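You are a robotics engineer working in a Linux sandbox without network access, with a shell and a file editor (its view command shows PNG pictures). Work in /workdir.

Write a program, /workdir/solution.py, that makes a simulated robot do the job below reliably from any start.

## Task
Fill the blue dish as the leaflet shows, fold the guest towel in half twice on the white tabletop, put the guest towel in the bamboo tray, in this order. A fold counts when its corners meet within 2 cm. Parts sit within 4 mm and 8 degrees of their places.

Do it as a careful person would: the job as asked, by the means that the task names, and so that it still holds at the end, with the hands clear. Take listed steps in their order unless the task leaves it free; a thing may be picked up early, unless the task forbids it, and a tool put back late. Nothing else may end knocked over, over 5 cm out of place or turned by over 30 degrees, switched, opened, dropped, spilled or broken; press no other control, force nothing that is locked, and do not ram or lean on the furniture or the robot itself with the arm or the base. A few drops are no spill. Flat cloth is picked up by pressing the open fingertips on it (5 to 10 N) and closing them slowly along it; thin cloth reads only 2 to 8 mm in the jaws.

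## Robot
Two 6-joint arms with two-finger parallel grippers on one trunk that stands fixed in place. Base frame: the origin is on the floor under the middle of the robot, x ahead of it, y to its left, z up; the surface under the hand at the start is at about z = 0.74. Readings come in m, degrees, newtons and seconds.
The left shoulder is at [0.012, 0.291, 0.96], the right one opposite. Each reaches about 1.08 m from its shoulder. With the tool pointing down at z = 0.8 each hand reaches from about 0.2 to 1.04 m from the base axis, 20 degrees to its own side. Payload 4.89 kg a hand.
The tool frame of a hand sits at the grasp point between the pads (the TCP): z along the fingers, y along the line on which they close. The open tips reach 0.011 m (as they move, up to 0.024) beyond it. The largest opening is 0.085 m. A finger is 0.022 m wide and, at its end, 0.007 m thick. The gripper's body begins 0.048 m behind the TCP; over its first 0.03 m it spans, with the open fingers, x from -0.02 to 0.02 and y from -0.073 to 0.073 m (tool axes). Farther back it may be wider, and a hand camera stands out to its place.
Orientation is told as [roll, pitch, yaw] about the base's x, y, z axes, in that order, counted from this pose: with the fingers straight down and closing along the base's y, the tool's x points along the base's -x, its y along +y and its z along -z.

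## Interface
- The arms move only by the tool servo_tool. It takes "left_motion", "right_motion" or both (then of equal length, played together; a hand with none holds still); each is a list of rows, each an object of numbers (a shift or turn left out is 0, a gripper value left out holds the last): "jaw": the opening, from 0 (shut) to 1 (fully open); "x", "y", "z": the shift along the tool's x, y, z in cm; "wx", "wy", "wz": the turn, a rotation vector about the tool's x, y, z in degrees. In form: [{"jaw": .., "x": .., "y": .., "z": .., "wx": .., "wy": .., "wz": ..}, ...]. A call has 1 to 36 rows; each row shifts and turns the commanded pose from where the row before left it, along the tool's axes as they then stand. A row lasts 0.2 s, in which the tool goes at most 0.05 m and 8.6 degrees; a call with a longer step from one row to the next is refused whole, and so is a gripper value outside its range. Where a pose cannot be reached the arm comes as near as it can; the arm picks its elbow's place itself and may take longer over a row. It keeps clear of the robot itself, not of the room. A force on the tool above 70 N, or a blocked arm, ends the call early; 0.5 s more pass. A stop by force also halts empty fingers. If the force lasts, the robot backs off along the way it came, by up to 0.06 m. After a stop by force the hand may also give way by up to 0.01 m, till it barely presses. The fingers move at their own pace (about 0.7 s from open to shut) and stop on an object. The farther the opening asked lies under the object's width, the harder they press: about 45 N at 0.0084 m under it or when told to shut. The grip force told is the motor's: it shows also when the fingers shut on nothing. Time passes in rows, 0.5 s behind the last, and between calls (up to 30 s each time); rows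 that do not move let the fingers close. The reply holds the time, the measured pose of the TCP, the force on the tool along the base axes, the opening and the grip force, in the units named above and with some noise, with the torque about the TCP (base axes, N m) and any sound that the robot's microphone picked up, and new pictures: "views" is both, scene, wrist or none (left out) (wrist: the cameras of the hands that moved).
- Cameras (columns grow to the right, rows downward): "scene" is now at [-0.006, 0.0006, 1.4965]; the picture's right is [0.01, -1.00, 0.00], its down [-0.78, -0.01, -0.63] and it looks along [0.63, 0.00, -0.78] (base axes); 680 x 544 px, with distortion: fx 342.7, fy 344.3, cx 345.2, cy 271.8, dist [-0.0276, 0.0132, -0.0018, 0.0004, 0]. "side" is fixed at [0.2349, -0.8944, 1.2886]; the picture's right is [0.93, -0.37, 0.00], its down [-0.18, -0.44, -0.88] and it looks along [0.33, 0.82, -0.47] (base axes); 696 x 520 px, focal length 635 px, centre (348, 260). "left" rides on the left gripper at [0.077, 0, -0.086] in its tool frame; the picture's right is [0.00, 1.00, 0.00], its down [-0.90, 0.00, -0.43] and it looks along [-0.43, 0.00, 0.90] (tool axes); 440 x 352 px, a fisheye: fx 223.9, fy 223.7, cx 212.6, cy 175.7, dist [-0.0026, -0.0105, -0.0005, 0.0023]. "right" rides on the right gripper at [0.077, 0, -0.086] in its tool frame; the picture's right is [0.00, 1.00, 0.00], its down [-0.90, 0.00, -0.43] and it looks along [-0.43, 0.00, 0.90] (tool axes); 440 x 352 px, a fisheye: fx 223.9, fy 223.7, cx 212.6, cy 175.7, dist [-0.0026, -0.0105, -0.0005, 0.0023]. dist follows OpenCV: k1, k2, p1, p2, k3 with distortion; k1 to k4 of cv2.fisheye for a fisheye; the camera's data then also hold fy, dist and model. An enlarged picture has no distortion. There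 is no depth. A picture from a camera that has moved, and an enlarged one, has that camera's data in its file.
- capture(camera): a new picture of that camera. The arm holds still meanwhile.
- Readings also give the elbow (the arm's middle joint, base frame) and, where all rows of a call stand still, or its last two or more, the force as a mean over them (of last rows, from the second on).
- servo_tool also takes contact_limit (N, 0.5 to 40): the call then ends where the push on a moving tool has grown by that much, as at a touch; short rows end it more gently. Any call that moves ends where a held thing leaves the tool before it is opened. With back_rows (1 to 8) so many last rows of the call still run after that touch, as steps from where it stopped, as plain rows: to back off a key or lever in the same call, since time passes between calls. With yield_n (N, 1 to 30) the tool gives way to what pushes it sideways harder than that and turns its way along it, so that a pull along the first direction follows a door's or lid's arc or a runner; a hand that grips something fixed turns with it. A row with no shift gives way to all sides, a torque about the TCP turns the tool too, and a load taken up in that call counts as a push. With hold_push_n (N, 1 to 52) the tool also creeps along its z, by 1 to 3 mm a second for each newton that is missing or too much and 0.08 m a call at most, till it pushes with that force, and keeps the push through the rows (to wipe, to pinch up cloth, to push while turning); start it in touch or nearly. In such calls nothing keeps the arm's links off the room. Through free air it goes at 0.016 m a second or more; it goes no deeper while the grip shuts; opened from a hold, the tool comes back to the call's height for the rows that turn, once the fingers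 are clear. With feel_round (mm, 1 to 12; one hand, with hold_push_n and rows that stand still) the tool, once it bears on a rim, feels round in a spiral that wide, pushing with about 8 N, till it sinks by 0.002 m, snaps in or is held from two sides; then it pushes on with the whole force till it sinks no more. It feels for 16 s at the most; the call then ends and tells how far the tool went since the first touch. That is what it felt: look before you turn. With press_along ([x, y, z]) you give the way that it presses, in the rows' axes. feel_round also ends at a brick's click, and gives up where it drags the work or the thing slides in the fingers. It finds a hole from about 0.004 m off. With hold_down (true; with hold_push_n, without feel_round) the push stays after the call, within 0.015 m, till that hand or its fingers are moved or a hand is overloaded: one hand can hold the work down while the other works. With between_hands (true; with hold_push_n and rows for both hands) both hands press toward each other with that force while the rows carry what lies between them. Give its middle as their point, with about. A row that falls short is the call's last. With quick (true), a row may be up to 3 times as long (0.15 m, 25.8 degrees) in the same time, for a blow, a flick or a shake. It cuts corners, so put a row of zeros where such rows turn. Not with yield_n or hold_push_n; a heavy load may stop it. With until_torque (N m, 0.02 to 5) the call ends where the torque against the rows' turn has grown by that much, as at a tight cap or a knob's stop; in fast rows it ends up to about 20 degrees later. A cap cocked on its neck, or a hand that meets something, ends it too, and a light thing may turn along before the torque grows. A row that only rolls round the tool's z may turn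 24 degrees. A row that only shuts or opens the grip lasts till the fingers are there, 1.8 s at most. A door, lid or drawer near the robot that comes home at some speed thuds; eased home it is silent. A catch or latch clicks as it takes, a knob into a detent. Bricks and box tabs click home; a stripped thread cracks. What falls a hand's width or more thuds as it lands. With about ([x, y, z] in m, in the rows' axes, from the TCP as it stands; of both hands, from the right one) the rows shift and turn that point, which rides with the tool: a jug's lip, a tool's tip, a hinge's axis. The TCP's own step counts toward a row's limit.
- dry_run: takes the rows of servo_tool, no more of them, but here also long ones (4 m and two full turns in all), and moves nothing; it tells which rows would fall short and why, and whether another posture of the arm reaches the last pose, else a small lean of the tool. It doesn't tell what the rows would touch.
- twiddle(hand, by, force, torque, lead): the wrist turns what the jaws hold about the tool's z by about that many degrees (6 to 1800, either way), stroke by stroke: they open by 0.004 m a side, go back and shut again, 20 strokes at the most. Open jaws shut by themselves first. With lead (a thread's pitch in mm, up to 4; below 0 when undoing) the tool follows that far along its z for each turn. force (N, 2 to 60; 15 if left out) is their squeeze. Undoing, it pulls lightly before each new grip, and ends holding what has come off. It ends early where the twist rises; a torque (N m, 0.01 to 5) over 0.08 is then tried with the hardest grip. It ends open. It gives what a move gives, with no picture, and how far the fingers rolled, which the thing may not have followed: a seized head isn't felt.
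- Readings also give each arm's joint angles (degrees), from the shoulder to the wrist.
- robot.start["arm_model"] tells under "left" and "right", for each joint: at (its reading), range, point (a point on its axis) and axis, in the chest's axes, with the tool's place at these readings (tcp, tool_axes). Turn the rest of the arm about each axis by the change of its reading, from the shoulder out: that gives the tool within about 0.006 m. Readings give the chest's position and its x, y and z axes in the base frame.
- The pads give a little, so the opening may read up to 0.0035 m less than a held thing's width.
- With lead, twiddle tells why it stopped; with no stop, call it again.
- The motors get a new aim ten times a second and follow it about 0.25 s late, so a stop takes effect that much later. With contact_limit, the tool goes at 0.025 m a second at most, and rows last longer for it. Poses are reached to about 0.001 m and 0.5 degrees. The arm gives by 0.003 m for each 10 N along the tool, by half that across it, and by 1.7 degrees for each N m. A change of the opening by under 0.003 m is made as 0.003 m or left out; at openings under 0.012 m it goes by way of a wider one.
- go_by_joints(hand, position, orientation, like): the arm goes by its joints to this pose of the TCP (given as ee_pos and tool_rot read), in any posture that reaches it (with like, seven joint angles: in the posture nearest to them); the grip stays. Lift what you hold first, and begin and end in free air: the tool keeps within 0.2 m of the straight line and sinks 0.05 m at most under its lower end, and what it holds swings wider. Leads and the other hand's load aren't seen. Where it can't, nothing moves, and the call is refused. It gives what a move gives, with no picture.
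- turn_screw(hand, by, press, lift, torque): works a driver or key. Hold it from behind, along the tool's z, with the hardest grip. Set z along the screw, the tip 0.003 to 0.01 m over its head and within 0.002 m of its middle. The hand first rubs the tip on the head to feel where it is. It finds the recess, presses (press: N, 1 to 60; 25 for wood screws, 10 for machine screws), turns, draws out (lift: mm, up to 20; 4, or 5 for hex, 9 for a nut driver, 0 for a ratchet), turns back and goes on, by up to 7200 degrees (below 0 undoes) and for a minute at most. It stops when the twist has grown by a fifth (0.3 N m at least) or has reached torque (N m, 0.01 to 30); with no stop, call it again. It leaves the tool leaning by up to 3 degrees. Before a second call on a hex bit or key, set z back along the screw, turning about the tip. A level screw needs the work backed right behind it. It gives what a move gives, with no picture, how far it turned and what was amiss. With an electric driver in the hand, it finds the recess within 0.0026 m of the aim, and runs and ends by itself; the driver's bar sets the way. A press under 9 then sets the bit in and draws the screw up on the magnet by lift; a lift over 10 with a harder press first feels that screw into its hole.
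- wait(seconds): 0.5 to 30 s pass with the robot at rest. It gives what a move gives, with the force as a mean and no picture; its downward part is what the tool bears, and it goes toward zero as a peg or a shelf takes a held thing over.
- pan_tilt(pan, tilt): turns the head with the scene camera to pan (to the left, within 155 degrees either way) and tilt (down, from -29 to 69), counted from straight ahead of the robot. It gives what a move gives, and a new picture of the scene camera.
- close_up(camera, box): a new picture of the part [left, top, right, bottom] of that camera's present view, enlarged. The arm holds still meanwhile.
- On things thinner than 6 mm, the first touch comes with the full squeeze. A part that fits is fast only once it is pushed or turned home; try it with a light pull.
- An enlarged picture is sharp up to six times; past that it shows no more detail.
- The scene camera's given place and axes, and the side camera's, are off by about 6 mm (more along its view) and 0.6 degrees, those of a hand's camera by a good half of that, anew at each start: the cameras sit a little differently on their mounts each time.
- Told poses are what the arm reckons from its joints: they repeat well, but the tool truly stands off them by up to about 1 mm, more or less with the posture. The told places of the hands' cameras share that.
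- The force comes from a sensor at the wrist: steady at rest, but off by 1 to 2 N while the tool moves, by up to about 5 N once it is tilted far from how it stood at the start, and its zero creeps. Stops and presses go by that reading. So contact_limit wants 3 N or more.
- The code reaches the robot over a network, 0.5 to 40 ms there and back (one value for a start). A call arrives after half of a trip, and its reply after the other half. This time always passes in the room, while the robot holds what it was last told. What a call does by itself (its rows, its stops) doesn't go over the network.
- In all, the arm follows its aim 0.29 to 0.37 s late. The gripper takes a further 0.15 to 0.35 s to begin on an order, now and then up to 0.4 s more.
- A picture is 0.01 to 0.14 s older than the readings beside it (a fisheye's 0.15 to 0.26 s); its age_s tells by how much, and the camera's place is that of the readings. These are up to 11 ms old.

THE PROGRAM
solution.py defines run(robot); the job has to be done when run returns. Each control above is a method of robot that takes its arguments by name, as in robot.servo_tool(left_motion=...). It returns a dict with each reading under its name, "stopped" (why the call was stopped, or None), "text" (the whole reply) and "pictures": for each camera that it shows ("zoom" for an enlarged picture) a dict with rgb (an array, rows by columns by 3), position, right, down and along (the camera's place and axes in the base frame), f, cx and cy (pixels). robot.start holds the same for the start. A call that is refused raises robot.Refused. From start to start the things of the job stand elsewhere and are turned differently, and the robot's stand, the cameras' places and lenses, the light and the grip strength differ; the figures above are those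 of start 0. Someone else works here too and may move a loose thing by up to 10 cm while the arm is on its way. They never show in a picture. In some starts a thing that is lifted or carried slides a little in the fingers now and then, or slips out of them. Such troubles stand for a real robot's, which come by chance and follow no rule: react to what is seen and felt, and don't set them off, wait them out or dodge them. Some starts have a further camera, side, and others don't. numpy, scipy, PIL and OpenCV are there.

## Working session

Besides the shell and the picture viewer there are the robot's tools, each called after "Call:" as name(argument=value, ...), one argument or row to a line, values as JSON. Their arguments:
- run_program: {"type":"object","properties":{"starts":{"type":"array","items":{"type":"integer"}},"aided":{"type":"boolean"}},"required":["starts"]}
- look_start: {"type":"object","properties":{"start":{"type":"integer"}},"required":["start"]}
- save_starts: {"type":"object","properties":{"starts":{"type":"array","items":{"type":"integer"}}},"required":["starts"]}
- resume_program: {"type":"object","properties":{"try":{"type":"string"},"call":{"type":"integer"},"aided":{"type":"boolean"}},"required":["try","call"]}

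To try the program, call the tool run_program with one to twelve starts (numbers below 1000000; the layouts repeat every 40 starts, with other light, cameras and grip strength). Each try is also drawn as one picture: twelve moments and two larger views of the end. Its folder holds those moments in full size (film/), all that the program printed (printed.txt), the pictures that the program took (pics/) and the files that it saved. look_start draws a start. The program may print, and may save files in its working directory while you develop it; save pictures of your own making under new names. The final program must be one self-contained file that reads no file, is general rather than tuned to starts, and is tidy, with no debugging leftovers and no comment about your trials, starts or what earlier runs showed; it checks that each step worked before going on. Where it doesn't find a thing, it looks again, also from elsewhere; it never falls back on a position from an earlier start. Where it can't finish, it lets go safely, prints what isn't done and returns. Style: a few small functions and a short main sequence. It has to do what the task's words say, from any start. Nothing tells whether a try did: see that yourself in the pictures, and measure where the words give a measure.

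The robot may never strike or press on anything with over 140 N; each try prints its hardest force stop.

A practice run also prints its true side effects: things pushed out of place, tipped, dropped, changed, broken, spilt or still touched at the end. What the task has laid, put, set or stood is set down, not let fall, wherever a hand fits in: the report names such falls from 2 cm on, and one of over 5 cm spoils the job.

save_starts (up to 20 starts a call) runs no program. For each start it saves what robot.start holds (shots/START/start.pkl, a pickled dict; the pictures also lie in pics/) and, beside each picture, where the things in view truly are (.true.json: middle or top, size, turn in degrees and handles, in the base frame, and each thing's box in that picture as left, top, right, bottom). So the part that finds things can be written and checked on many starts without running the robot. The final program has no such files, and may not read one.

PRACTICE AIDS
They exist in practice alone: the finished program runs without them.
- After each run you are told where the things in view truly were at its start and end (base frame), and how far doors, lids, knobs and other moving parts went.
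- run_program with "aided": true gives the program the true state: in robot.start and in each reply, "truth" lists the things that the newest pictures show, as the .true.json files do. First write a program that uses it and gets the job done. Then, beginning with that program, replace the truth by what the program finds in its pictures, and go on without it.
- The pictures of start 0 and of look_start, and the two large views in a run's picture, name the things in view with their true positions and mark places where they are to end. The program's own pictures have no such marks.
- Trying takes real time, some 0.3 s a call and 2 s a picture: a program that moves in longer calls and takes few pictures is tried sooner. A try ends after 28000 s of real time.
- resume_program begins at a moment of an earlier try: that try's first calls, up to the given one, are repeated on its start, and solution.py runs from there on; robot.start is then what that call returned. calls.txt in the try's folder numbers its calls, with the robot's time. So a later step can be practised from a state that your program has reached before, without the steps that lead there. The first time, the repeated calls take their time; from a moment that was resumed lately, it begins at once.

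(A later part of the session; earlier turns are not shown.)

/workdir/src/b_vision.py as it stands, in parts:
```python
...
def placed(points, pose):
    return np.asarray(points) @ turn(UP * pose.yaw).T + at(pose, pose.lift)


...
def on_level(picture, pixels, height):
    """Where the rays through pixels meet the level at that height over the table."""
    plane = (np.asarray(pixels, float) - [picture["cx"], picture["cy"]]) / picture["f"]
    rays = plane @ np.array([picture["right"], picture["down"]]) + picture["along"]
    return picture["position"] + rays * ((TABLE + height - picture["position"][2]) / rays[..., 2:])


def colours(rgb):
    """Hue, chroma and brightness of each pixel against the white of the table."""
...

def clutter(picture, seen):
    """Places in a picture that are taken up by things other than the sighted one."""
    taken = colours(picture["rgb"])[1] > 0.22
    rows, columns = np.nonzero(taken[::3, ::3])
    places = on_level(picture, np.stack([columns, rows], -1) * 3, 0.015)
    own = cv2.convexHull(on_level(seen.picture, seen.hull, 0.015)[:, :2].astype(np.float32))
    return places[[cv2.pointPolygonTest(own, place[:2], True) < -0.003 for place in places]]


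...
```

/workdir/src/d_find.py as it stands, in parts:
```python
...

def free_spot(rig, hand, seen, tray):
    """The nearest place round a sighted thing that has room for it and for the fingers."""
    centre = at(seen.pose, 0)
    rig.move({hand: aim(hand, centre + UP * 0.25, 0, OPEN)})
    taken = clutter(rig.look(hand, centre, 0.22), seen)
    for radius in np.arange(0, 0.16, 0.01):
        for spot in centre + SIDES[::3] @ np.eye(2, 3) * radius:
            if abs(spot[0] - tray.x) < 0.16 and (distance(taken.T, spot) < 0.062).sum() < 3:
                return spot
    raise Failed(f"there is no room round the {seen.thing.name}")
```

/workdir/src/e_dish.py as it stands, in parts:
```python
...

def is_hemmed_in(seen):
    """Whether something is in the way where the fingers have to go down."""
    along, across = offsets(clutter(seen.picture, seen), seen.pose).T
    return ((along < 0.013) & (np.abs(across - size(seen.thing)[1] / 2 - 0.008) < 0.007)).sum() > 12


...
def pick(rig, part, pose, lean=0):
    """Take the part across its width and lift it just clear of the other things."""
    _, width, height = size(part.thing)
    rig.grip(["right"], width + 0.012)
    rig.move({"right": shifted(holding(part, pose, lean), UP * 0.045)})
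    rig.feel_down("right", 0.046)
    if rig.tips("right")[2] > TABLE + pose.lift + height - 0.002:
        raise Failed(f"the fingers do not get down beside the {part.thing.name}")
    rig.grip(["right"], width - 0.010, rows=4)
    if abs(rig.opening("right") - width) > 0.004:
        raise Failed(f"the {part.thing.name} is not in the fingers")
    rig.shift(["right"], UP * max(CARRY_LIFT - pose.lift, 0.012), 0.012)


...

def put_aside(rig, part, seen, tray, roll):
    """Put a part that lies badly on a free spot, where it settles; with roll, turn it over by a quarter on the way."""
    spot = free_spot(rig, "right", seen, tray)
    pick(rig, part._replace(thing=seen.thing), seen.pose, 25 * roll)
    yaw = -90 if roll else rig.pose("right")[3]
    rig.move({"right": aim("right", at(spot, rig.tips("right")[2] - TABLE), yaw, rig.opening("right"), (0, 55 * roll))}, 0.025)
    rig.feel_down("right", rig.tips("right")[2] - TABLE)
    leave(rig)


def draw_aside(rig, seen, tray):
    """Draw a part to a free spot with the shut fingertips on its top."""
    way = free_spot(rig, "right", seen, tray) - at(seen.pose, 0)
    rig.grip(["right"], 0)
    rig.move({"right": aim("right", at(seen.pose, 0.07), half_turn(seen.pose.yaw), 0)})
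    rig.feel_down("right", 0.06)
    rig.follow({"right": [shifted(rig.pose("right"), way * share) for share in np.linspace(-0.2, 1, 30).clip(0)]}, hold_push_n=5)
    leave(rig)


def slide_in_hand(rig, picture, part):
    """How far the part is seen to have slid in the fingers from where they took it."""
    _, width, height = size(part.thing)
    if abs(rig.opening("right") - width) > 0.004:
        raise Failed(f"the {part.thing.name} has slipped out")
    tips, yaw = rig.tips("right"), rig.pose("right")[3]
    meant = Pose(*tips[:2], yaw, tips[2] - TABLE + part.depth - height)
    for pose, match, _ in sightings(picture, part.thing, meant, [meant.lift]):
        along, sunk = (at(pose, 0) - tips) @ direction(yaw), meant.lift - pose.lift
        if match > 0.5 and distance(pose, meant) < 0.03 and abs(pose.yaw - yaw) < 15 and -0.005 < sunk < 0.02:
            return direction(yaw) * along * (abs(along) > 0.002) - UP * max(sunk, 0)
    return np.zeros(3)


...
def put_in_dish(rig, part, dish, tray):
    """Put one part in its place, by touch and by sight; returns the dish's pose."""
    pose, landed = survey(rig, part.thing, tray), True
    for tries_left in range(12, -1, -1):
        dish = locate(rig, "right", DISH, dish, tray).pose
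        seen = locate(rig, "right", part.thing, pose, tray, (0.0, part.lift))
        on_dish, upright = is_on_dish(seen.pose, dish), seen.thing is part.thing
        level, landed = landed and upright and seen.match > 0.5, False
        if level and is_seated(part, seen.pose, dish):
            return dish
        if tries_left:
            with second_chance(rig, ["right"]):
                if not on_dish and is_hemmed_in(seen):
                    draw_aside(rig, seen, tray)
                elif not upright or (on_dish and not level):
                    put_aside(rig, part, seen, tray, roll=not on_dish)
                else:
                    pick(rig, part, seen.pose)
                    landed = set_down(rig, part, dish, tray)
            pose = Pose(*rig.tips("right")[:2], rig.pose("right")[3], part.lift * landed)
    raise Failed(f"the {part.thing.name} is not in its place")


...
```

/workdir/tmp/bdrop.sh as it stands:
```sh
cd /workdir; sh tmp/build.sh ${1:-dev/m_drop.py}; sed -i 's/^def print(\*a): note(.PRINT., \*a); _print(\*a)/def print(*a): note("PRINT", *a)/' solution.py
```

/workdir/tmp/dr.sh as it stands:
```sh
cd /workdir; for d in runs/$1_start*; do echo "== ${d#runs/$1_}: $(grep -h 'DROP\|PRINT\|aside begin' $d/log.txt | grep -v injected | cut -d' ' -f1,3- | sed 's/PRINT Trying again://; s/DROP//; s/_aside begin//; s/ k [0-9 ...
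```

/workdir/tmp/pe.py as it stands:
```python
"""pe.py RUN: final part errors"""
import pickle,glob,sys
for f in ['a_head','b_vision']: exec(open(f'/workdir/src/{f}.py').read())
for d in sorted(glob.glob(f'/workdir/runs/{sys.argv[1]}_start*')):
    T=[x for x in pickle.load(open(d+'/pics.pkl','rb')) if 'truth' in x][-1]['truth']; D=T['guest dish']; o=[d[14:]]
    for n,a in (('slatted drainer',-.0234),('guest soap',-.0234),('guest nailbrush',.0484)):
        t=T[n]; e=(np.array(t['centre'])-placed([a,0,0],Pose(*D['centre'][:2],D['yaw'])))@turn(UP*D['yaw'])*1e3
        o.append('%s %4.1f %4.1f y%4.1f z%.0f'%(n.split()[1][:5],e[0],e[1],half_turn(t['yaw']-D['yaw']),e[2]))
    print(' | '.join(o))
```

```bash
cd /workdir; sed -n 1,70p runs/021_start84/log.txt | cut -c1-170; echo ======; sed -n 15,75p runs/021_start83/log.txt | cut -c1-170
```

```text
#6 t9   see dish tilt0 err(5.7 0.8 -0.1 l0.0) m0.85 l0.0
#8 t12   see dish tilt0 err(2.0 -5.8 -0.3 l0.0) m0.88 l0.0
#10 t18   see dish tilt0 err(-0.5 5.4 -0.3 l0.0) m0.85 l0.0
#12 t21   see dish tilt0 err(-0.3 -0.3 -0.4 l0.0) m0.98 l0.0
#19 t30   see dish tilt0 err(0.5 -0.6 -0.4 l0.0) m0.98 l0.0
#21 t33   see drainer tilt0 err(-0.6 0.3 -0.2 l0.0) m0.95 l0.0
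#23 t35   see drainer tilt0 err(-0.6 -0.1 -0.3 l0.0) m0.93 l0.0
#23 t35 pick begin
#26 t45   felt 46.2 of 46.0, tips 10.8 [-0.2, -0.1, 1.0]
#28 t50 pick end R [ 0.767 -0.341  0.816] w 85.1 54.7
#28 t50 set_down begin
#31 t55 DROP drainer k 9 11 off 5 z 0.759 tilt 12
#31 t55 set_down FAILED injected
#31 t55 PRINT Trying again: injected
#36 t61   see dish tilt0 err(-0.3 -0.2 -0.3 l0.0) m0.55 l0.0
#38 t62   see drainer tilt12 err(1.2 -1.8 0.1 l-5.0) m0.54 l0.0
#38 t62 put_aside begin
#40 t64 pick begin
#43 t75   felt 40.0 of 46.0, tips 16.0 [-0.2, -0.1, 0.6]
#43 t75 pick FAILED the fingers do not get down beside the drainer
#43 t75 put_aside FAILED the fingers do not get down beside the drainer
#43 t75 PRINT Trying again: the fingers do not get down beside the drainer
#48 t81   see dish tilt0 err(-1.7 -0.2 -0.2 l0.0) m0.54 l0.0
#50 t83   see drainer tilt12 err(0.3 -1.9 -0.0 l-5.0) m0.55 l0.0
#50 t83 put_aside begin
#52 t85 pick begin
#55 t96   felt 39.2 of 46.0, tips 16.2 [-0.1, 0.0, 0.8]
#55 t96 pick FAILED the fingers do not get down beside the drainer
#55 t96 put_aside FAILED the fingers do not get down beside the drainer
#55 t96 PRINT Trying again: the fingers do not get down beside the drainer
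#60 t102   see dish tilt0 err(-1.2 -0.2 -0.1 l0.0) m0.54 l0.0
#62 t104   see drainer tilt12 err(0.7 -1.9 -0.0 l-5.0) m0.55 l0.0
#62 t104 put_aside begin
#64 t106 pick begin
#67 t117   felt 39.5 of 46.0, tips 16.7 [-0.4, -0.1, 0.3]
#67 t117 pick FAILED the fingers do not get down beside the drainer
#67 t117 put_aside FAILED the fingers do not get down beside the drainer
#67 t117 PRINT Trying again: the fingers do not get down beside the drainer
#72 t123   see dish tilt0 err(-1.2 -0.2 -0.3 l0.0) m0.55 l0.0
#74 t124   see drainer tilt12 err(1.1 -1.8 0.3 l-5.0) m0.56 l0.0
#74 t124 put_aside begin
#76 t126 pick begin
#79 t138   felt 40.8 of 46.0, tips 15.7 [-0.9, -0.3, 0.7]
#79 t138 pick FAILED the fingers do not get down beside the drainer
#79 t138 put_aside FAILED the fingers do not get down beside the drainer
#79 t138 PRINT Trying again: the fingers do not get down beside the drainer
#84 t144   see dish tilt0 err(-1.2 -0.3 -0.4 l0.0) m0.54 l0.0
#86 t145   see drainer tilt12 err(0.7 -1.9 0.2 l-5.0) m0.54 l0.0
#86 t145 put_aside begin
#88 t147 pick begin
#91 t158   felt 39.8 of 46.0, tips 16.4 [0.4, -0.2, 0.2]
#91 t158 pick FAILED the fingers do not get down beside the drainer
#91 t158 put_aside FAILED the fingers do not get down beside the drainer
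#91 t158 PRINT Trying again: the fingers do not get down beside the drainer
#96 t165   see dish tilt0 err(-1.3 0.0 -0.0 l0.0) m0.54 l0.0
#98 t166   see drainer tilt12 err(-0.3 -1.9 0.0 l-5.0) m0.54 l0.0
#98 t166 put_aside begin
#100 t168 pick begin
#103 t179   felt 40.7 of 46.0, tips 15.7 [-0.1, 0.0, 0.8]
#103 t179 pick FAILED the fingers do not get down beside the drainer
#103 t179 put_aside FAILED the fingers do not get down beside the drainer
#103 t179 PRINT Trying again: the fingers do not get down beside the drainer
#108 t185   see dish tilt0 err(-1.2 -0.2 -0.3 l0.0) m0.54 l0.0
#110 t187   see drainer tilt12 err(-1.5 -0.2 1.0 l-0.0) m0.62 l5.0
#110 t187 put_aside begin
#112 t189 pick begin
#115 t200   felt 46.1 of 46.0, tips 15.5 [-0.4, 0.4, 1.0]
#117 t204 pick end R [ 0.655 -0.434  0.816] w 85.1 56.4
#119 t211   felt 36.6 of 55.9, tips 19.3 [-0.1, -0.5, -0.6]
#122 t217 put_aside end R [ 0.675 -0.434  0.819] w 85.1 85.1
======
#36 t58   see dish tilt0 err(-1.2 0.1 0.5 l0.0) m0.77 l0.0
#38 t60   see drainer tilt0 err(-1.1 0.5 0.4 l-1.4) m0.97 l14.6
#40 t62   see drainer tilt0 err(-1.4 0.6 0.2 l-1.4) m0.98 l14.6
#40 t62 put_aside begin
#42 t64 pick begin
#45 t74   felt 45.5 of 46.0, tips 26.1 [0.0, 0.2, 0.0]
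#47 t78 pick end R [ 0.642 -0.295  0.816] w 85.2 54.8
#49 t86   felt 31.7 of 55.9, tips 24.2 [-0.6, -0.2, -0.5]
#52 t91 put_aside end R [ 0.659 -0.32   0.824] w 85.2 85.2
#54 t92   see dish tilt0 err(-1.2 0.3 0.7 l0.0) m0.81 l0.0
#56 t94   see drainer tilt15 err(-2.3 -0.6 0.5 l2.0) m0.54 l0.0
#56 t94 pick begin
#59 t105   felt 39.8 of 46.0, tips 16.8 [-0.6, -0.3, 0.2]
#59 t105 pick FAILED the fingers do not get down beside the drainer
#59 t105 PRINT Trying again: the fingers do not get down beside the drainer
#64 t112   see dish tilt0 err(-1.2 -0.1 0.7 l0.0) m0.80 l0.0
#66 t113   see drainer tilt15 err(-3.0 -0.1 0.1 l2.0) m0.54 l0.0
#66 t113 pick begin
#69 t124   felt 39.5 of 46.0, tips 16.7 [-0.4, -0.4, -0.2]
#69 t124 pick FAILED the fingers do not get down beside the drainer
#69 t124 PRINT Trying again: the fingers do not get down beside the drainer
#74 t130   see dish tilt0 err(-1.0 0.0 0.7 l0.0) m0.80 l0.0
#76 t132   see drainer tilt15 err(-2.6 -0.4 0.7 l2.0) m0.53 l0.0
#76 t132 pick begin
#79 t143   felt 39.3 of 46.0, tips 16.9 [-0.7, 0.2, -0.6]
#79 t143 pick FAILED the fingers do not get down beside the drainer
#79 t143 PRINT Trying again: the fingers do not get down beside the drainer
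#84 t150   see dish tilt0 err(-1.3 0.0 0.7 l0.0) m0.81 l0.0
#86 t151   see drainer tilt15 err(-1.9 -0.1 0.1 l2.0) m0.54 l0.0
#86 t151 pick begin
#89 t162   felt 40.5 of 46.0, tips 16.7 [-0.1, 0.0, 0.1]
#89 t162 pick FAILED the fingers do not get down beside the drainer
#89 t162 PRINT Trying again: the fingers do not get down beside the drainer
#94 t168   see dish tilt0 err(-1.1 -0.2 0.7 l0.0) m0.79 l0.0
#96 t170   see drainer tilt15 err(-2.7 -0.4 0.5 l2.0) m0.54 l0.0
#96 t170 pick begin
#99 t181   felt 40.2 of 46.0, tips 16.4 [-0.7, 0.4, 0.1]
#99 t181 pick FAILED the fingers do not get down beside the drainer
#99 t181 PRINT Trying again: the fingers do not get down beside the drainer
#104 t187   see dish tilt0 err(-1.2 -0.0 0.6 l0.0) m0.81 l0.0
#106 t189   see drainer tilt15 err(-2.8 -0.3 0.1 l2.0) m0.54 l0.0
#106 t189 pick begin
#109 t200   felt 39.6 of 46.0, tips 16.4 [-0.3, 0.4, -0.1]
#109 t200 pick FAILED the fingers do not get down beside the drainer
#109 t200 PRINT Trying again: the fingers do not get down beside the drainer
#114 t206   see dish tilt0 err(-0.8 0.1 0.7 l0.0) m0.80 l0.0
#116 t208   see drainer tilt15 err(-2.7 -0.2 0.6 l2.0) m0.54 l0.0
#116 t208 pick begin
#119 t219   felt 40.3 of 46.0, tips 16.6 [-0.3, 0.3, -0.4]
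#119 t219 pick FAILED the fingers do not get down beside the drainer
#119 t219 PRINT Trying again: the fingers do not get down beside the drainer
#124 t225   see dish tilt0 err(-2.2 0.7 0.6 l0.0) m0.80 l0.0
#126 t227   see drainer tilt15 err(-2.8 -0.1 0.1 l2.0) m0.53 l0.0
#126 t227 pick begin
#129 t238   felt 40.4 of 46.0, tips 16.8 [-0.1, 0.2, -0.7]
#129 t238 pick FAILED the fingers do not get down beside the drainer
#129 t238 PRINT Trying again: the fingers do not get down beside the drainer
#134 t244   see dish tilt0 err(-1.1 0.2 0.7 l0.0) m0.79 l0.0
#136 t246   see drainer tilt15 err(-2.2 -0.7 0.6 l2.0) m0.55 l0.0
#136 t246 pick begin
#139 t257   felt 39.1 of 46.0, tips 16.6 [-0.3, 0.7, -0.6]
```

```bash
cd /workdir; python3 - <<'E'
import re
def sub(f,a,b):
    s=open(f).read(); assert s.count(a)==1,(f,a,s.count(a)); open(f,'w').write(s.replace(a,b))
sub('src/e_dish.py','for pose, match, _ in sightings','for pose, match, *_ in sightings')
sub('src/b_vision.py','''def clutter(picture, seen):
    """Places in a picture that are taken up by things other than the sighted one."""
    taken = colours(picture["rgb"])[1] > 0.22
    rows, columns = np.nonzero(taken[::3, ::3])
    places = on_level(picture, np.stack([columns, rows], -1) * 3, 0.015)
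    own = cv2.convexHull(on_level(seen.picture, seen.hull, 0.015)[:, :2].astype(np.float32))
    return places[[cv2.pointPolygonTest(own, place[:2], True) < -0.003 for place in places]]
''','''def clutter(picture, seen, dish):
    """Places that are taken up by the dish and by whatever else a picture shows besides the sighted thing."""
    rows, columns = np.nonzero(colours(picture["rgb"])[1][::3, ::3] > 0.22)
    places = on_level(picture, np.stack([columns, rows], -1) * 3, 0.015)
    own = cv2.convexHull(on_level(seen.picture, seen.hull, 0.015)[:, :2].astype(np.float32))
    others = places[[cv2.pointPolygonTest(own, place[:2], True) < -0.003 for place in places]]
    return np.vstack([others, placed(np.mgrid[-71:72:2, -32:33:2, 0:1].reshape(3, -1).T / 1000, dish)])
''')
sub('src/d_find.py','def free_spot(rig, hand, seen, tray):','def free_spot(rig, hand, seen, dish, tray):')
sub('src/d_find.py','centre, 0.22), seen)','centre, 0.22), seen, dish)')
sub('src/e_dish.py','def is_hemmed_in(seen):','def is_hemmed_in(seen, dish):')
sub('src/e_dish.py','clutter(seen.picture, seen)','clutter(seen.picture, seen, dish)')
sub('src/e_dish.py','pose.lift + height - 0.002:','pose.lift + height + 0.003:')
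sub('src/e_dish.py','def put_aside(rig, part, seen, tray, roll):','def put_aside(rig, part, seen, dish, tray, roll):')
sub('src/e_dish.py','spot = free_spot(rig, "right", seen, tray)','spot = free_spot(rig, "right", seen, dish, tray)')
sub('src/e_dish.py','def draw_aside(rig, seen, tray):','def draw_aside(rig, seen, dish, tray):')
sub('src/e_dish.py','way = free_spot(rig, "right", seen, tray)','way = free_spot(rig, "right", seen, dish, tray)')
sub('src/e_dish.py','is_hemmed_in(seen):\n                    draw_aside(rig, seen, tray)','is_hemmed_in(seen, dish):\n                    draw_aside(rig, seen, dish, tray)')
sub('src/e_dish.py','put_aside(rig, part, seen, tray, roll=not on_dish)','put_aside(rig, part, seen, dish, tray, roll=not on_dish)')
E
sed -n 1,200p runs/021_start95/log.txt | cut -c1-150 | sed -n 8,70p; sh tmp/bdrop.sh
```

```text
#25 t41   see dish tilt0 err(0.3 -0.4 -0.5 l0.0) m0.97 l0.0
#27 t43   see drainer tilt0 err(-0.1 -0.2 -0.7 l0.0) m0.93 l0.0
#27 t43 pick begin
#30 t53   felt 45.8 of 46.0, tips 10.5 [-0.3, -0.1, 0.7]
#32 t58 pick end R [ 0.765 -0.224  0.815] w 85.0 55.0
#32 t58 set_down begin
#35 t62 DROP drainer k 6 10 off 69 z 0.768 tilt 37
#35 t62 set_down FAILED injected
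#35 t62 PRINT Trying again: injected
#40 t68   see dish tilt0 err(-0.2 -0.0 -0.7 l0.0) m0.94 l0.0
#42 t69   see drainer tilt37 err(2.9 -2.6 -4.5 l1.0) m0.50 l0.0
#44 t71   see drainer tilt37 err(2.7 -0.4 -2.9 l1.0) m0.45 l0.0
#46 t72   see drainer tilt37 err(2.5 -0.4 -2.4 l1.0) m0.44 l0.0
#51 t80   see drainer tilt37 err(6.4 1.0 -2.6 l1.0) m0.49 l0.0
#53 t82   see drainer tilt37 err(2.4 -0.2 -2.5 l1.0) m0.43 l0.0
#53 t82 draw_aside begin
#58 t93   felt 27.0 of 60.0, tips 43.2 [-0.1, -0.9, 0.1]
#62 t105 draw_aside end R [ 0.658 -0.357  0.82 ] w 85.0 85.0
#64 t107   see dish tilt0 err(0.1 0.9 -0.8 l0.0) m0.98 l0.0
#66 t108   see drainer tilt28 err(1.2 0.9 1.5 l4.0) m0.63 l0.0
#68 t110   see drainer tilt28 err(1.4 -0.4 -0.1 l4.0) m0.45 l0.0
#70 t112   see drainer tilt28 err(1.4 -0.1 -0.1 l4.0) m0.44 l0.0
#75 t120   see drainer tilt28 err(1.9 0.6 1.4 l4.0) m0.40 l0.0
#77 t122   see drainer tilt28 err(0.9 -0.5 -0.6 l4.0) m0.45 l0.0
#77 t122 draw_aside begin
#82 t133   felt 28.9 of 60.0, tips 40.8 [-0.9, 0.1, -0.2]
#86 t146 draw_aside end R [ 0.649 -0.358  0.816] w 85.0 84.6
#88 t147   see dish tilt0 err(-0.3 0.2 -0.9 l0.0) m0.97 l0.0
#90 t149   see drainer tilt28 err(-0.3 -0.3 -1.1 l4.0) m0.59 l0.0
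#92 t150   see drainer tilt28 err(1.3 -1.0 -0.3 l4.0) m0.45 l0.0
#94 t152   see drainer tilt28 err(1.5 -0.9 -1.3 l4.0) m0.44 l0.0
#99 t160   see drainer tilt28 err(1.4 -0.9 -1.6 l4.0) m0.44 l0.0
#101 t162   see drainer tilt28 err(9.1 -2.1 0.9 l4.0) m0.51 l0.0
#101 t162 draw_aside begin
#106 t173   felt 28.6 of 60.0, tips 41.1 [-0.3, -0.3, 0.6]
#110 t186 draw_aside end R [ 0.657 -0.32   0.818] w 85.0 85.0
#112 t188   see dish tilt0 err(-0.5 0.8 -0.7 l0.0) m0.98 l0.0
#114 t190   see drainer tilt0 err(0.3 -0.0 -0.5 l0.0) m0.96 l0.0
#116 t191   see drainer tilt0 err(0.2 -0.1 -0.5 l0.0) m0.96 l0.0
#116 t191 pick begin
#119 t202   felt 45.4 of 46.0, tips 10.6 [0.0, -0.3, 0.1]
#121 t205 pick end R [ 0.67  -0.358  0.816] w 85.0 55.4
#121 t205 set_down begin
#123 t207   see drainer tilt2 err(0.1 -0.1 -0.3 l0.7) m0.95 l44.7
```

Call:
run_program(
  starts=[83,84,89,90],
  aided=true,
)

```text
start 83: the program ran to its end; ended at 424 s after 230 calls; force stops 0; side effects: none; picture: runs/022_start83/film.png
truly, at the start (base frame, m): guest dish middle [0.579, -0.284, 0.748], turned -170.0 degrees; slatted drainer middle [0.806, -0.357, 0.748], turned -49.0 degrees; guest soap middle [0.757, -0.528, 0.751], turned -43.0 degrees; guest nailbrush middle [0.772, -0.256, 0.754], turned -41.0 degrees; guest towel middle [0.69, -0.001, 0.743], its own corners [[0.521, 0.198, 0.743], [0.575, -0.22, 0.743], [0.85, -0.196, 0.743], [0.797, 0.222, 0.743]], 100% lying open; white tabletop top [0.82, 0.0, 0.74], turned -90.0 degrees; bamboo tray top [0.68, 0.385, 0.745], turned -90.0 degrees; bamboo tray middle [0.68, 0.385, 0.751], turned -90.0 degrees
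truly, at the end (base frame, m): guest dish middle [0.58, -0.282, 0.748], turned -171.0 degrees; slatted drainer middle [0.601, -0.278, 0.753], turned 10.0 degrees; guest soap middle [0.603, -0.278, 0.773], turned 9.0 degrees; guest nailbrush middle [0.533, -0.289, 0.759], turned 10.0 degrees; guest towel middle [0.69, -0.001, 0.743], its own corners [[0.521, 0.198, 0.743], [0.575, -0.22, 0.743], [0.85, -0.196, 0.743], [0.797, 0.222, 0.743]], 100% lying open; white tabletop top [0.82, 0.0, 0.74], turned -90.0 degrees; bamboo tray top [0.68, 0.385, 0.745], turned -90.0 degrees

start 84: the program ran to its end; ended at 333 s after 183 calls; force stops 0; side effects: none; picture: runs/022_start84/film.png
truly, at the start (base frame, m): guest dish middle [0.627, -0.428, 0.748], turned 171.0 degrees; slatted drainer middle [0.768, -0.341, 0.748], turned 93.0 degrees; guest soap middle [0.868, -0.37, 0.751], turned -74.0 degrees; guest nailbrush middle [0.72, -0.527, 0.754], turned 33.0 degrees; guest towel middle [0.715, -0.028, 0.743], its own corners [[0.554, 0.176, 0.743], [0.594, -0.243, 0.743], [0.87, -0.227, 0.743], [0.829, 0.191, 0.743]], 100% lying open; white tabletop top [0.87, -0.05, 0.74], turned -90.0 degrees; bamboo tray top [0.73, 0.335, 0.745], turned -90.0 degrees
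truly, at the end (base frame, m): guest dish middle [0.628, -0.428, 0.748], turned 171.0 degrees; slatted drainer middle [0.65, -0.432, 0.753], turned 171.0 degrees; guest soap middle [0.65, -0.433, 0.773], turned -8.0 degrees; guest nailbrush middle [0.58, -0.421, 0.759], turned -9.0 degrees; guest towel middle [0.715, -0.028, 0.743], its own corners [[0.554, 0.176, 0.743], [0.594, -0.243, 0.743], [0.87, -0.227, 0.743], [0.829, 0.191, 0.743]], 100% lying open; white tabletop top [0.87, -0.05, 0.74], turned -90.0 degrees; bamboo tray top [0.73, 0.335, 0.745], turned -90.0 degrees

start 89: the program ran to its end; ended at 377 s after 197 calls; force stops 0; side effects: none; picture: runs/022_start89/film.png
truly, at the start (base frame, m): guest dish middle [0.768, -0.255, 0.748], turned 26.0 degrees; slatted drainer middle [0.802, -0.456, 0.748], turned -32.0 degrees; guest soap middle [0.91, -0.379, 0.751], turned 59.0 degrees; guest nailbrush middle [0.567, -0.32, 0.754], turned -26.0 degrees; guest towel middle [0.771, 0.079, 0.743], its own corners [[0.597, 0.273, 0.743], [0.662, -0.143, 0.743], [0.937, -0.111, 0.743], [0.871, 0.305, 0.743]], 100% lying open; white tabletop top [0.87, 0.05, 0.74], turned -90.0 degrees; bamboo tray top [0.73, 0.435, 0.745], turned -90.0 degrees; bamboo tray middle [0.73, 0.435, 0.751], turned -90.0 degrees
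truly, at the end (base frame, m): guest dish middle [0.767, -0.254, 0.748], turned 25.0 degrees; slatted drainer middle [0.748, -0.264, 0.753], turned 25.0 degrees; guest soap middle [0.747, -0.263, 0.773], turned 25.0 degrees; guest nailbrush middle [0.81, -0.234, 0.759], turned 25.0 degrees; guest towel middle [0.771, 0.079, 0.743], its own corners [[0.597, 0.273, 0.743], [0.662, -0.143, 0.743], [0.937, -0.111, 0.743], [0.871, 0.305, 0.743]], 100% lying open; white tabletop top [0.87, 0.05, 0.74], turned -90.0 degrees; bamboo tray top [0.73, 0.435, 0.745], turned -90.0 degrees

start 90: the program ran to its end; ended at 494 s after 253 calls; force stops 0; side effects: none; picture: runs/022_start90/film.png
truly, at the start (base frame, m): guest dish middle [0.682, -0.456, 0.748], turned -101.0 degrees; slatted drainer middle [0.582, -0.324, 0.748], turned -174.0 degrees; guest soap middle [0.859, -0.349, 0.751], turned 15.0 degrees; guest nailbrush middle [0.847, -0.443, 0.754], turned -87.0 degrees; guest towel middle [0.716, -0.043, 0.743], its own corners [[0.549, 0.156, 0.743], [0.601, -0.261, 0.743], [0.876, -0.238, 0.743], [0.824, 0.18, 0.743]], 100% lying open; white tabletop top [0.87, -0.05, 0.74], turned -90.0 degrees; bamboo tray top [0.73, 0.335, 0.745], turned -90.0 degrees
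truly, at the end (base frame, m): guest dish middle [0.684, -0.457, 0.748], turned -102.0 degrees; slatted drainer middle [0.69, -0.434, 0.753], turned -102.0 degrees; guest soap middle [0.689, -0.435, 0.773], turned 78.0 degrees; guest nailbrush middle [0.675, -0.503, 0.759], turned -102.0 degrees; guest towel middle [0.716, -0.043, 0.743], its own corners [[0.549, 0.156, 0.743], [0.601, -0.261, 0.743], [0.876, -0.238, 0.743], [0.824, 0.18, 0.743]], 100% lying open; white tabletop top [0.87, -0.05, 0.74], turned -90.0 degrees; bamboo tray top [0.73, 0.335, 0.745], turned -90.0 degrees
```

```bash
cd /workdir; sh tmp/dr.sh 022 | cut -c1-420
```

```text
== start83: #31  drainer off 81 z 0.758 tilt 15;#75  soap off 82 z 0.751 tilt 180;#119  nailbrush off 6 z 0.765 tilt 111;#128 put;#133  notdown nailbrush;#151 put;#157  the nailbrush notin;#169 put;#185 put;
== start84: #31  drainer off 5 z 0.753 tilt 0;#38 put;#87  soap off 81 z 0.761 tilt 19;#131  nailbrush off 6 z 0.759 tilt 0;#138 put;
== start89: #29  drainer off 5 z 0.76 tilt 11;#36 put;#85  soap off 69 z 0.762 tilt 90;#94 put;#143  nailbrush off 87 z 0.798 tilt 0;#152 put;
== start90: #27  the drainer notin;#44  drainer off 3 z 0.759 tilt 12;#51 put;#58  SLIP;#65 put;#114  soap off 24 z 0.773 tilt 0;#123 put;#172  nailbrush off 14 z 0.769 tilt 22;#179 put;#185  the nailbrush notin;#192 put;
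022_start83 | drain  2.0 -0.7 y 1.0 z13 | soap  0.1 -0.4 y 0.0 z33 | nailb -0.9 -0.4 y 1.0 z19
022_start84 | drain  1.0  0.5 y 0.0 z13 | soap  0.9  1.5 y 1.0 z33 | nailb  0.1  0.6 y 0.0 z19
022_start89 | drain  2.0 -1.0 y 0.0 z13 | soap  1.5  0.3 y 0.0 z33 | nailb -1.0 -0.0 y 0.0 z19
022_start90 | drain -0.3  1.1 y 0.0 z13 | soap  0.8  0.3 y 0.0 z33 | nailb -1.5  0.8 y 0.0 z19
```

Call:
run_program(
  starts=[81,82,85,86,87,88,91,92,93,94,95,96],
  aided=true,
)

```text
start 81: the program ran to its end; ended at 352 s after 192 calls; force stops 0; side effects: none; picture: runs/023_start81/film.png
truly, at the start (base frame, m): guest dish middle [0.625, -0.335, 0.748], turned -80.0 degrees; slatted drainer middle [0.762, -0.271, 0.748], turned -36.0 degrees; guest soap middle [0.811, -0.5, 0.751], turned 130.0 degrees; guest nailbrush middle [0.854, -0.27, 0.754], turned 165.0 degrees; guest towel middle [0.74, -0.001, 0.743], its own corners [[0.571, 0.198, 0.743], [0.625, -0.22, 0.743], [0.9, -0.196, 0.743], [0.847, 0.222, 0.743]], 100% lying open; white tabletop top [0.87, 0.0, 0.74], turned -90.0 degrees; bamboo tray top [0.73, 0.385, 0.745], turned -90.0 degrees; bamboo tray middle [0.73, 0.385, 0.751], turned -90.0 degrees; leaflet middle [1.016, -0.327, 0.873], turned -93.0 degrees
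truly, at the end (base frame, m): guest dish middle [0.625, -0.335, 0.748], turned -80.0 degrees; slatted drainer middle [0.621, -0.312, 0.753], turned -79.0 degrees; guest soap middle [0.621, -0.311, 0.773], turned 100.0 degrees; guest nailbrush middle [0.633, -0.382, 0.759], turned 100.0 degrees; guest towel middle [0.74, -0.001, 0.743], its own corners [[0.571, 0.198, 0.743], [0.625, -0.22, 0.743], [0.9, -0.196, 0.743], [0.847, 0.222, 0.743]], 100% lying open; white tabletop top [0.87, 0.0, 0.74], turned -90.0 degrees; bamboo tray top [0.73, 0.385, 0.745], turned -90.0 degrees

start 82: the program ran to its end; ended at 385 s after 203 calls; force stops 0; side effects: none; picture: runs/023_start82/film.png
truly, at the start (base frame, m): guest dish middle [0.537, -0.416, 0.748], turned 70.0 degrees; slatted drainer middle [0.786, -0.249, 0.748], turned 144.0 degrees; guest soap middle [0.5, -0.275, 0.751], turned -163.0 degrees; guest nailbrush middle [0.673, -0.313, 0.754], turned -122.0 degrees; guest towel middle [0.599, 0.076, 0.743], its own corners [[0.439, 0.281, 0.743], [0.477, -0.138, 0.743], [0.753, -0.124, 0.743], [0.715, 0.295, 0.743]], 100% lying open; white tabletop top [0.77, 0.05, 0.74], turned -90.0 degrees; bamboo tray top [0.63, 0.435, 0.745], turned -90.0 degrees
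truly, at the end (base frame, m): guest dish middle [0.537, -0.416, 0.748], turned 70.0 degrees; slatted drainer middle [0.529, -0.44, 0.753], turned -110.0 degrees; guest soap middle [0.529, -0.439, 0.773], turned -110.0 degrees; guest nailbrush middle [0.553, -0.371, 0.759], turned -110.0 degrees; guest towel middle [0.599, 0.076, 0.743], its own corners [[0.439, 0.281, 0.743], [0.477, -0.138, 0.743], [0.753, -0.124, 0.743], [0.715, 0.295, 0.743]], 100% lying open; white tabletop top [0.77, 0.05, 0.74], turned -90.0 degrees; bamboo tray top [0.63, 0.435, 0.745], turned -90.0 degrees

start 85: the program ran to its end; ended at 422 s after 234 calls; force stops 0; side effects: none; picture: runs/023_start85/film.png
truly, at the start (base frame, m): guest dish middle [0.687, -0.36, 0.748], turned 52.0 degrees; slatted drainer middle [0.771, -0.196, 0.748], turned -167.0 degrees; guest soap middle [0.945, -0.158, 0.751], turned 134.0 degrees; guest nailbrush middle [0.806, -0.352, 0.754], turned 5.0 degrees; guest towel middle [0.782, 0.11, 0.743], its own corners [[0.627, 0.319, 0.743], [0.655, -0.101, 0.743], [0.931, -0.094, 0.743], [0.903, 0.326, 0.743]], 100% lying open; white tabletop top [0.92, 0.1, 0.74], turned -90.0 degrees; bamboo tray top [0.78, 0.485, 0.745], turned -90.0 degrees; bamboo tray middle [0.78, 0.485, 0.751], turned -90.0 degrees
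truly, at the end (base frame, m): guest dish middle [0.687, -0.361, 0.748], turned 53.0 degrees; slatted drainer middle [0.672, -0.38, 0.753], turned -126.0 degrees; guest soap middle [0.673, -0.379, 0.773], turned -127.0 degrees; guest nailbrush middle [0.717, -0.322, 0.759], turned 53.0 degrees; guest towel middle [0.782, 0.11, 0.743], its own corners [[0.627, 0.319, 0.743], [0.655, -0.101, 0.743], [0.931, -0.094, 0.743], [0.903, 0.326, 0.743]], 100% lying open; white tabletop top [0.92, 0.1, 0.74], turned -90.0 degrees; bamboo tray top [0.78, 0.485, 0.745], turned -90.0 degrees

start 86: the program ran to its end; ended at 49 s after 26 calls; force stops 0; side effects: none; picture: runs/023_start86/film.png
truly, at the start (base frame, m): guest dish middle [0.623, -0.224, 0.748], turned -90.0 degrees; slatted drainer middle [0.815, -0.47, 0.748], turned 75.0 degrees; guest soap middle [0.911, -0.382, 0.751], turned 136.0 degrees; guest nailbrush middle [0.795, -0.273, 0.754], turned 117.0 degrees; guest towel middle [0.831, 0.063, 0.743], its own corners [[0.661, 0.261, 0.743], [0.717, -0.156, 0.743], [0.992, -0.13, 0.743], [0.936, 0.287, 0.743]], 100% lying open; white tabletop top [0.92, 0.05, 0.74], turned -90.0 degrees; bamboo tray top [0.78, 0.435, 0.745], turned -90.0 degrees; bamboo tray middle [0.78, 0.435, 0.751], turned -90.0 degrees
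truly, at the end (base frame, m): guest dish middle [0.623, -0.224, 0.748], turned -90.0 degrees; slatted drainer middle [0.815, -0.47, 0.748], turned 75.0 degrees; guest soap middle [0.911, -0.382, 0.751], turned 136.0 degrees; guest nailbrush middle [0.795, -0.273, 0.754], turned 117.0 degrees; guest towel middle [0.831, 0.063, 0.743], its own corners [[0.661, 0.261, 0.743], [0.717, -0.156, 0.743], [0.992, -0.13, 0.743], [0.936, 0.287, 0.743]], 100% lying open; white tabletop top [0.92, 0.05, 0.74], turned -90.0 degrees; bamboo tray top [0.78, 0.435, 0.745], turned -90.0 degrees

start 87: the program ran to its end; ended at 403 s after 214 calls; force stops 0; side effects: none; picture: runs/023_start87/film.png
truly, at the start (base frame, m): guest dish middle [0.464, -0.47, 0.748], turned 60.0 degrees; slatted drainer middle [0.708, -0.415, 0.748], turned -84.0 degrees; guest soap middle [0.608, -0.32, 0.751], turned 71.0 degrees; guest nailbrush middle [0.586, -0.438, 0.754], turned 52.0 degrees; guest towel middle [0.606, -0.043, 0.743], its own corners [[0.422, 0.141, 0.743], [0.509, -0.27, 0.743], [0.781, -0.224, 0.743], [0.694, 0.188, 0.743]], 100% lying open; white tabletop top [0.72, -0.05, 0.74], turned -90.0 degrees; bamboo tray top [0.58, 0.335, 0.745], turned -90.0 degrees; bamboo tray middle [0.58, 0.335, 0.751], turned -90.0 degrees
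truly, at the end (base frame, m): guest dish middle [0.464, -0.47, 0.748], turned 60.0 degrees; slatted drainer middle [0.452, -0.49, 0.753], turned 60.0 degrees; guest soap middle [0.453, -0.49, 0.773], turned 60.0 degrees; guest nailbrush middle [0.489, -0.428, 0.759], turned 60.0 degrees; guest towel middle [0.606, -0.043, 0.743], its own corners [[0.422, 0.141, 0.743], [0.509, -0.27, 0.743], [0.781, -0.224, 0.743], [0.694, 0.188, 0.743]], 100% lying open; white tabletop top [0.72, -0.05, 0.74], turned -90.0 degrees; bamboo tray top [0.58, 0.335, 0.745], turned -90.0 degrees

start 88: the program ran to its end; ended at 466 s after 228 calls; force stops 0; side effects: none; picture: runs/023_start88/film.png
truly, at the start (base frame, m): guest dish middle [0.605, -0.273, 0.748], turned 179.0 degrees; slatted drainer middle [0.706, -0.457, 0.748], turned 132.0 degrees; guest soap middle [0.745, -0.205, 0.751], turned -100.0 degrees; guest nailbrush middle [0.842, -0.24, 0.754], turned -65.0 degrees; guest towel middle [0.745, 0.05, 0.743], its own corners [[0.571, 0.244, 0.743], [0.636, -0.172, 0.743], [0.91, -0.14, 0.743], [0.845, 0.276, 0.743]], 100% lying open; white tabletop top [0.82, 0.05, 0.74], turned -90.0 degrees; bamboo tray top [0.68, 0.435, 0.745], turned -90.0 degrees
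truly, at the end (base frame, m): guest dish middle [0.605, -0.273, 0.748], turned 179.0 degrees; slatted drainer middle [0.629, -0.274, 0.753], turned 179.0 degrees; guest soap middle [0.629, -0.273, 0.773], turned 179.0 degrees; guest nailbrush middle [0.556, -0.272, 0.759], turned 179.0 degrees; guest towel middle [0.745, 0.05, 0.743], its own corners [[0.571, 0.244, 0.743], [0.636, -0.172, 0.743], [0.91, -0.14, 0.743], [0.845, 0.276, 0.743]], 100% lying open; white tabletop top [0.82, 0.05, 0.74], turned -90.0 degrees; bamboo tray top [0.68, 0.435, 0.745], turned -90.0 degrees

start 91: the program ran to its end; ended at 344 s after 193 calls; force stops 0; side effects: none; picture: runs/023_start91/film.png
truly, at the start (base frame, m): guest dish middle [0.591, -0.276, 0.748], turned -2.0 degrees; slatted drainer middle [0.843, -0.292, 0.748], turned 118.0 degrees; guest soap middle [0.734, -0.311, 0.751], turned -68.0 degrees; guest nailbrush middle [0.669, -0.395, 0.754], turned 77.0 degrees; guest towel middle [0.673, 0.022, 0.743], its own corners [[0.499, 0.216, 0.743], [0.564, -0.2, 0.743], [0.839, -0.168, 0.743], [0.773, 0.248, 0.743]], 100% lying open; white tabletop top [0.82, 0.0, 0.74], turned -90.0 degrees; bamboo tray top [0.68, 0.385, 0.745], turned -90.0 degrees; bamboo tray middle [0.68, 0.385, 0.751], turned -90.0 degrees
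truly, at the end (base frame, m): guest dish middle [0.591, -0.276, 0.748], turned -2.0 degrees; slatted drainer middle [0.568, -0.276, 0.753], turned 178.0 degrees; guest soap middle [0.566, -0.277, 0.773], turned -2.0 degrees; guest nailbrush middle [0.639, -0.279, 0.759], turned -2.0 degrees; guest towel middle [0.673, 0.022, 0.743], its own corners [[0.499, 0.216, 0.743], [0.564, -0.2, 0.743], [0.839, -0.168, 0.743], [0.773, 0.248, 0.743]], 100% lying open; white tabletop top [0.82, 0.0, 0.74], turned -90.0 degrees; bamboo tray top [0.68, 0.385, 0.745], turned -90.0 degrees

start 92: the program ran to its end; ended at 49 s after 26 calls; force stops 0; side effects: none; picture: runs/023_start92/film.png
truly, at the start (base frame, m): guest dish middle [0.701, -0.345, 0.748], turned -17.0 degrees; slatted drainer middle [0.502, -0.425, 0.748], turned 14.0 degrees; guest soap middle [0.663, -0.508, 0.751], turned -158.0 degrees; guest nailbrush middle [0.517, -0.338, 0.754], turned -36.0 degrees; guest towel middle [0.616, -0.02, 0.743], its own corners [[0.443, 0.175, 0.743], [0.506, -0.242, 0.743], [0.781, -0.21, 0.743], [0.717, 0.206, 0.743]], 100% lying open; white tabletop top [0.77, 0.0, 0.74], turned -90.0 degrees; bamboo tray top [0.63, 0.385, 0.745], turned -90.0 degrees; bamboo tray middle [0.63, 0.385, 0.751], turned -90.0 degrees
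truly, at the end (base frame, m): guest dish middle [0.701, -0.345, 0.748], turned -17.0 degrees; slatted drainer middle [0.502, -0.425, 0.748], turned 14.0 degrees; guest soap middle [0.663, -0.508, 0.751], turned -158.0 degrees; guest nailbrush middle [0.517, -0.338, 0.754], turned -36.0 degrees; guest towel middle [0.616, -0.02, 0.743], its own corners [[0.443, 0.175, 0.743], [0.506, -0.242, 0.743], [0.781, -0.21, 0.743], [0.717, 0.206, 0.743]], 100% lying open; white tabletop top [0.77, 0.0, 0.74], turned -90.0 degrees; bamboo tray top [0.63, 0.385, 0.745], turned -90.0 degrees

start 93: the program ran to its end; ended at 968 s after 508 calls; force stops 0; side effects: none; picture: runs/023_start93/film.png
truly, at the start (base frame, m): guest dish middle [0.636, -0.3, 0.748], turned -95.0 degrees; slatted drainer middle [0.735, -0.171, 0.748], turned 65.0 degrees; guest soap middle [0.88, -0.298, 0.751], turned -53.0 degrees; guest nailbrush middle [0.743, -0.269, 0.754], turned 45.0 degrees; guest towel middle [0.739, 0.126, 0.743], its own corners [[0.567, 0.322, 0.743], [0.628, -0.095, 0.743], [0.903, -0.066, 0.743], [0.841, 0.351, 0.743]], 100% lying open; white tabletop top [0.87, 0.1, 0.74], turned -90.0 degrees; bamboo tray top [0.73, 0.485, 0.745], turned -90.0 degrees
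truly, at the end (base frame, m): guest dish middle [0.656, -0.303, 0.748], turned -97.0 degrees; slatted drainer middle [0.742, -0.28, 0.748], turned 83.0 degrees; guest soap middle [0.656, -0.278, 0.756], turned 85.0 degrees; guest nailbrush middle [0.649, -0.351, 0.759], turned -97.0 degrees; guest towel middle [0.739, 0.126, 0.743], its own corners [[0.567, 0.322, 0.743], [0.628, -0.095, 0.743], [0.903, -0.066, 0.743], [0.841, 0.351, 0.743]], 100% lying open; white tabletop top [0.87, 0.1, 0.74], turned -90.0 degrees; bamboo tray top [0.73, 0.485, 0.745], turned -90.0 degrees

start 94: the program ran to its end; ended at 484 s after 245 calls; force stops 0; side effects: none; picture: runs/023_start94/film.png
truly, at the start (base frame, m): guest dish middle [0.56, -0.2, 0.748], turned 136.0 degrees; slatted drainer middle [0.761, -0.373, 0.748], turned 45.0 degrees; guest soap middle [0.71, -0.241, 0.751], turned -133.0 degrees; guest nailbrush middle [0.827, -0.266, 0.754], turned 76.0 degrees; guest towel middle [0.72, 0.102, 0.743], its own corners [[0.56, 0.307, 0.743], [0.597, -0.112, 0.743], [0.873, -0.099, 0.743], [0.836, 0.32, 0.743]], 100% lying open; white tabletop top [0.82, 0.1, 0.74], turned -90.0 degrees; bamboo tray top [0.68, 0.485, 0.745], turned -90.0 degrees; bamboo tray middle [0.68, 0.485, 0.751], turned -90.0 degrees
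truly, at the end (base frame, m): guest dish middle [0.562, -0.196, 0.748], turned 136.0 degrees; slatted drainer middle [0.578, -0.213, 0.753], turned -44.0 degrees; guest soap middle [0.579, -0.214, 0.773], turned 136.0 degrees; guest nailbrush middle [0.527, -0.162, 0.759], turned -44.0 degrees; guest towel middle [0.72, 0.102, 0.743], its own corners [[0.56, 0.307, 0.743], [0.597, -0.112, 0.743], [0.873, -0.099, 0.743], [0.836, 0.32, 0.743]], 100% lying open; white tabletop top [0.82, 0.1, 0.74], turned -90.0 degrees; bamboo tray top [0.68, 0.485, 0.745], turned -90.0 degrees

start 95: the program ran to its end; ended at 48 s after 26 calls; force stops 0; side effects: none; picture: runs/023_start95/film.png
truly, at the start (base frame, m): guest dish middle [0.646, -0.45, 0.748], turned -179.0 degrees; slatted drainer middle [0.766, -0.224, 0.748], turned -4.0 degrees; guest soap middle [0.881, -0.267, 0.751], turned 133.0 degrees; guest nailbrush middle [0.731, -0.356, 0.754], turned 159.0 degrees; guest towel middle [0.771, 0.071, 0.743], its own corners [[0.588, 0.257, 0.743], [0.672, -0.156, 0.743], [0.945, -0.111, 0.743], [0.861, 0.301, 0.743]], 100% lying open; white tabletop top [0.87, 0.05, 0.74], turned -90.0 degrees; bamboo tray top [0.73, 0.435, 0.745], turned -90.0 degrees; bamboo tray middle [0.73, 0.435, 0.751], turned -90.0 degrees
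truly, at the end (base frame, m): guest dish middle [0.646, -0.45, 0.748], turned -179.0 degrees; slatted drainer middle [0.766, -0.224, 0.748], turned -4.0 degrees; guest soap middle [0.881, -0.267, 0.751], turned 133.0 degrees; guest nailbrush middle [0.731, -0.356, 0.754], turned 159.0 degrees; guest towel middle [0.771, 0.071, 0.743], its own corners [[0.588, 0.257, 0.743], [0.672, -0.156, 0.743], [0.945, -0.111, 0.743], [0.861, 0.301, 0.743]], 100% lying open; white tabletop top [0.87, 0.05, 0.74], turned -90.0 degrees; bamboo tray top [0.73, 0.435, 0.745], turned -90.0 degrees

start 96: the program ran to its end; ended at 555 s after 277 calls; force stops 0; side effects: none; picture: runs/023_start96/film.png
truly, at the start (base frame, m): guest dish middle [0.642, -0.332, 0.748], turned -51.0 degrees; slatted drainer middle [0.789, -0.394, 0.748], turned 176.0 degrees; guest soap middle [0.772, -0.268, 0.751], turned -9.0 degrees; guest nailbrush middle [0.767, -0.531, 0.754], turned -136.0 degrees; guest towel middle [0.725, 0.019, 0.743], its own corners [[0.576, 0.232, 0.743], [0.592, -0.189, 0.743], [0.868, -0.189, 0.743], [0.852, 0.231, 0.743]], 100% lying open; white tabletop top [0.82, 0.0, 0.74], turned -90.0 degrees; bamboo tray top [0.68, 0.385, 0.745], turned -90.0 degrees; bamboo tray middle [0.68, 0.385, 0.751], turned -90.0 degrees
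truly, at the end (base frame, m): guest dish middle [0.642, -0.332, 0.748], turned -51.0 degrees; slatted drainer middle [0.628, -0.314, 0.753], turned 129.0 degrees; guest soap middle [0.628, -0.313, 0.773], turned 129.0 degrees; guest nailbrush middle [0.674, -0.37, 0.759], turned -51.0 degrees; guest towel middle [0.725, 0.019, 0.743], its own corners [[0.576, 0.232, 0.743], [0.592, -0.189, 0.743], [0.868, -0.189, 0.743], [0.852, 0.231, 0.743]], 100% lying open; white tabletop top [0.82, 0.0, 0.74], turned -90.0 degrees; bamboo tray top [0.68, 0.385, 0.745], turned -90.0 degrees
```

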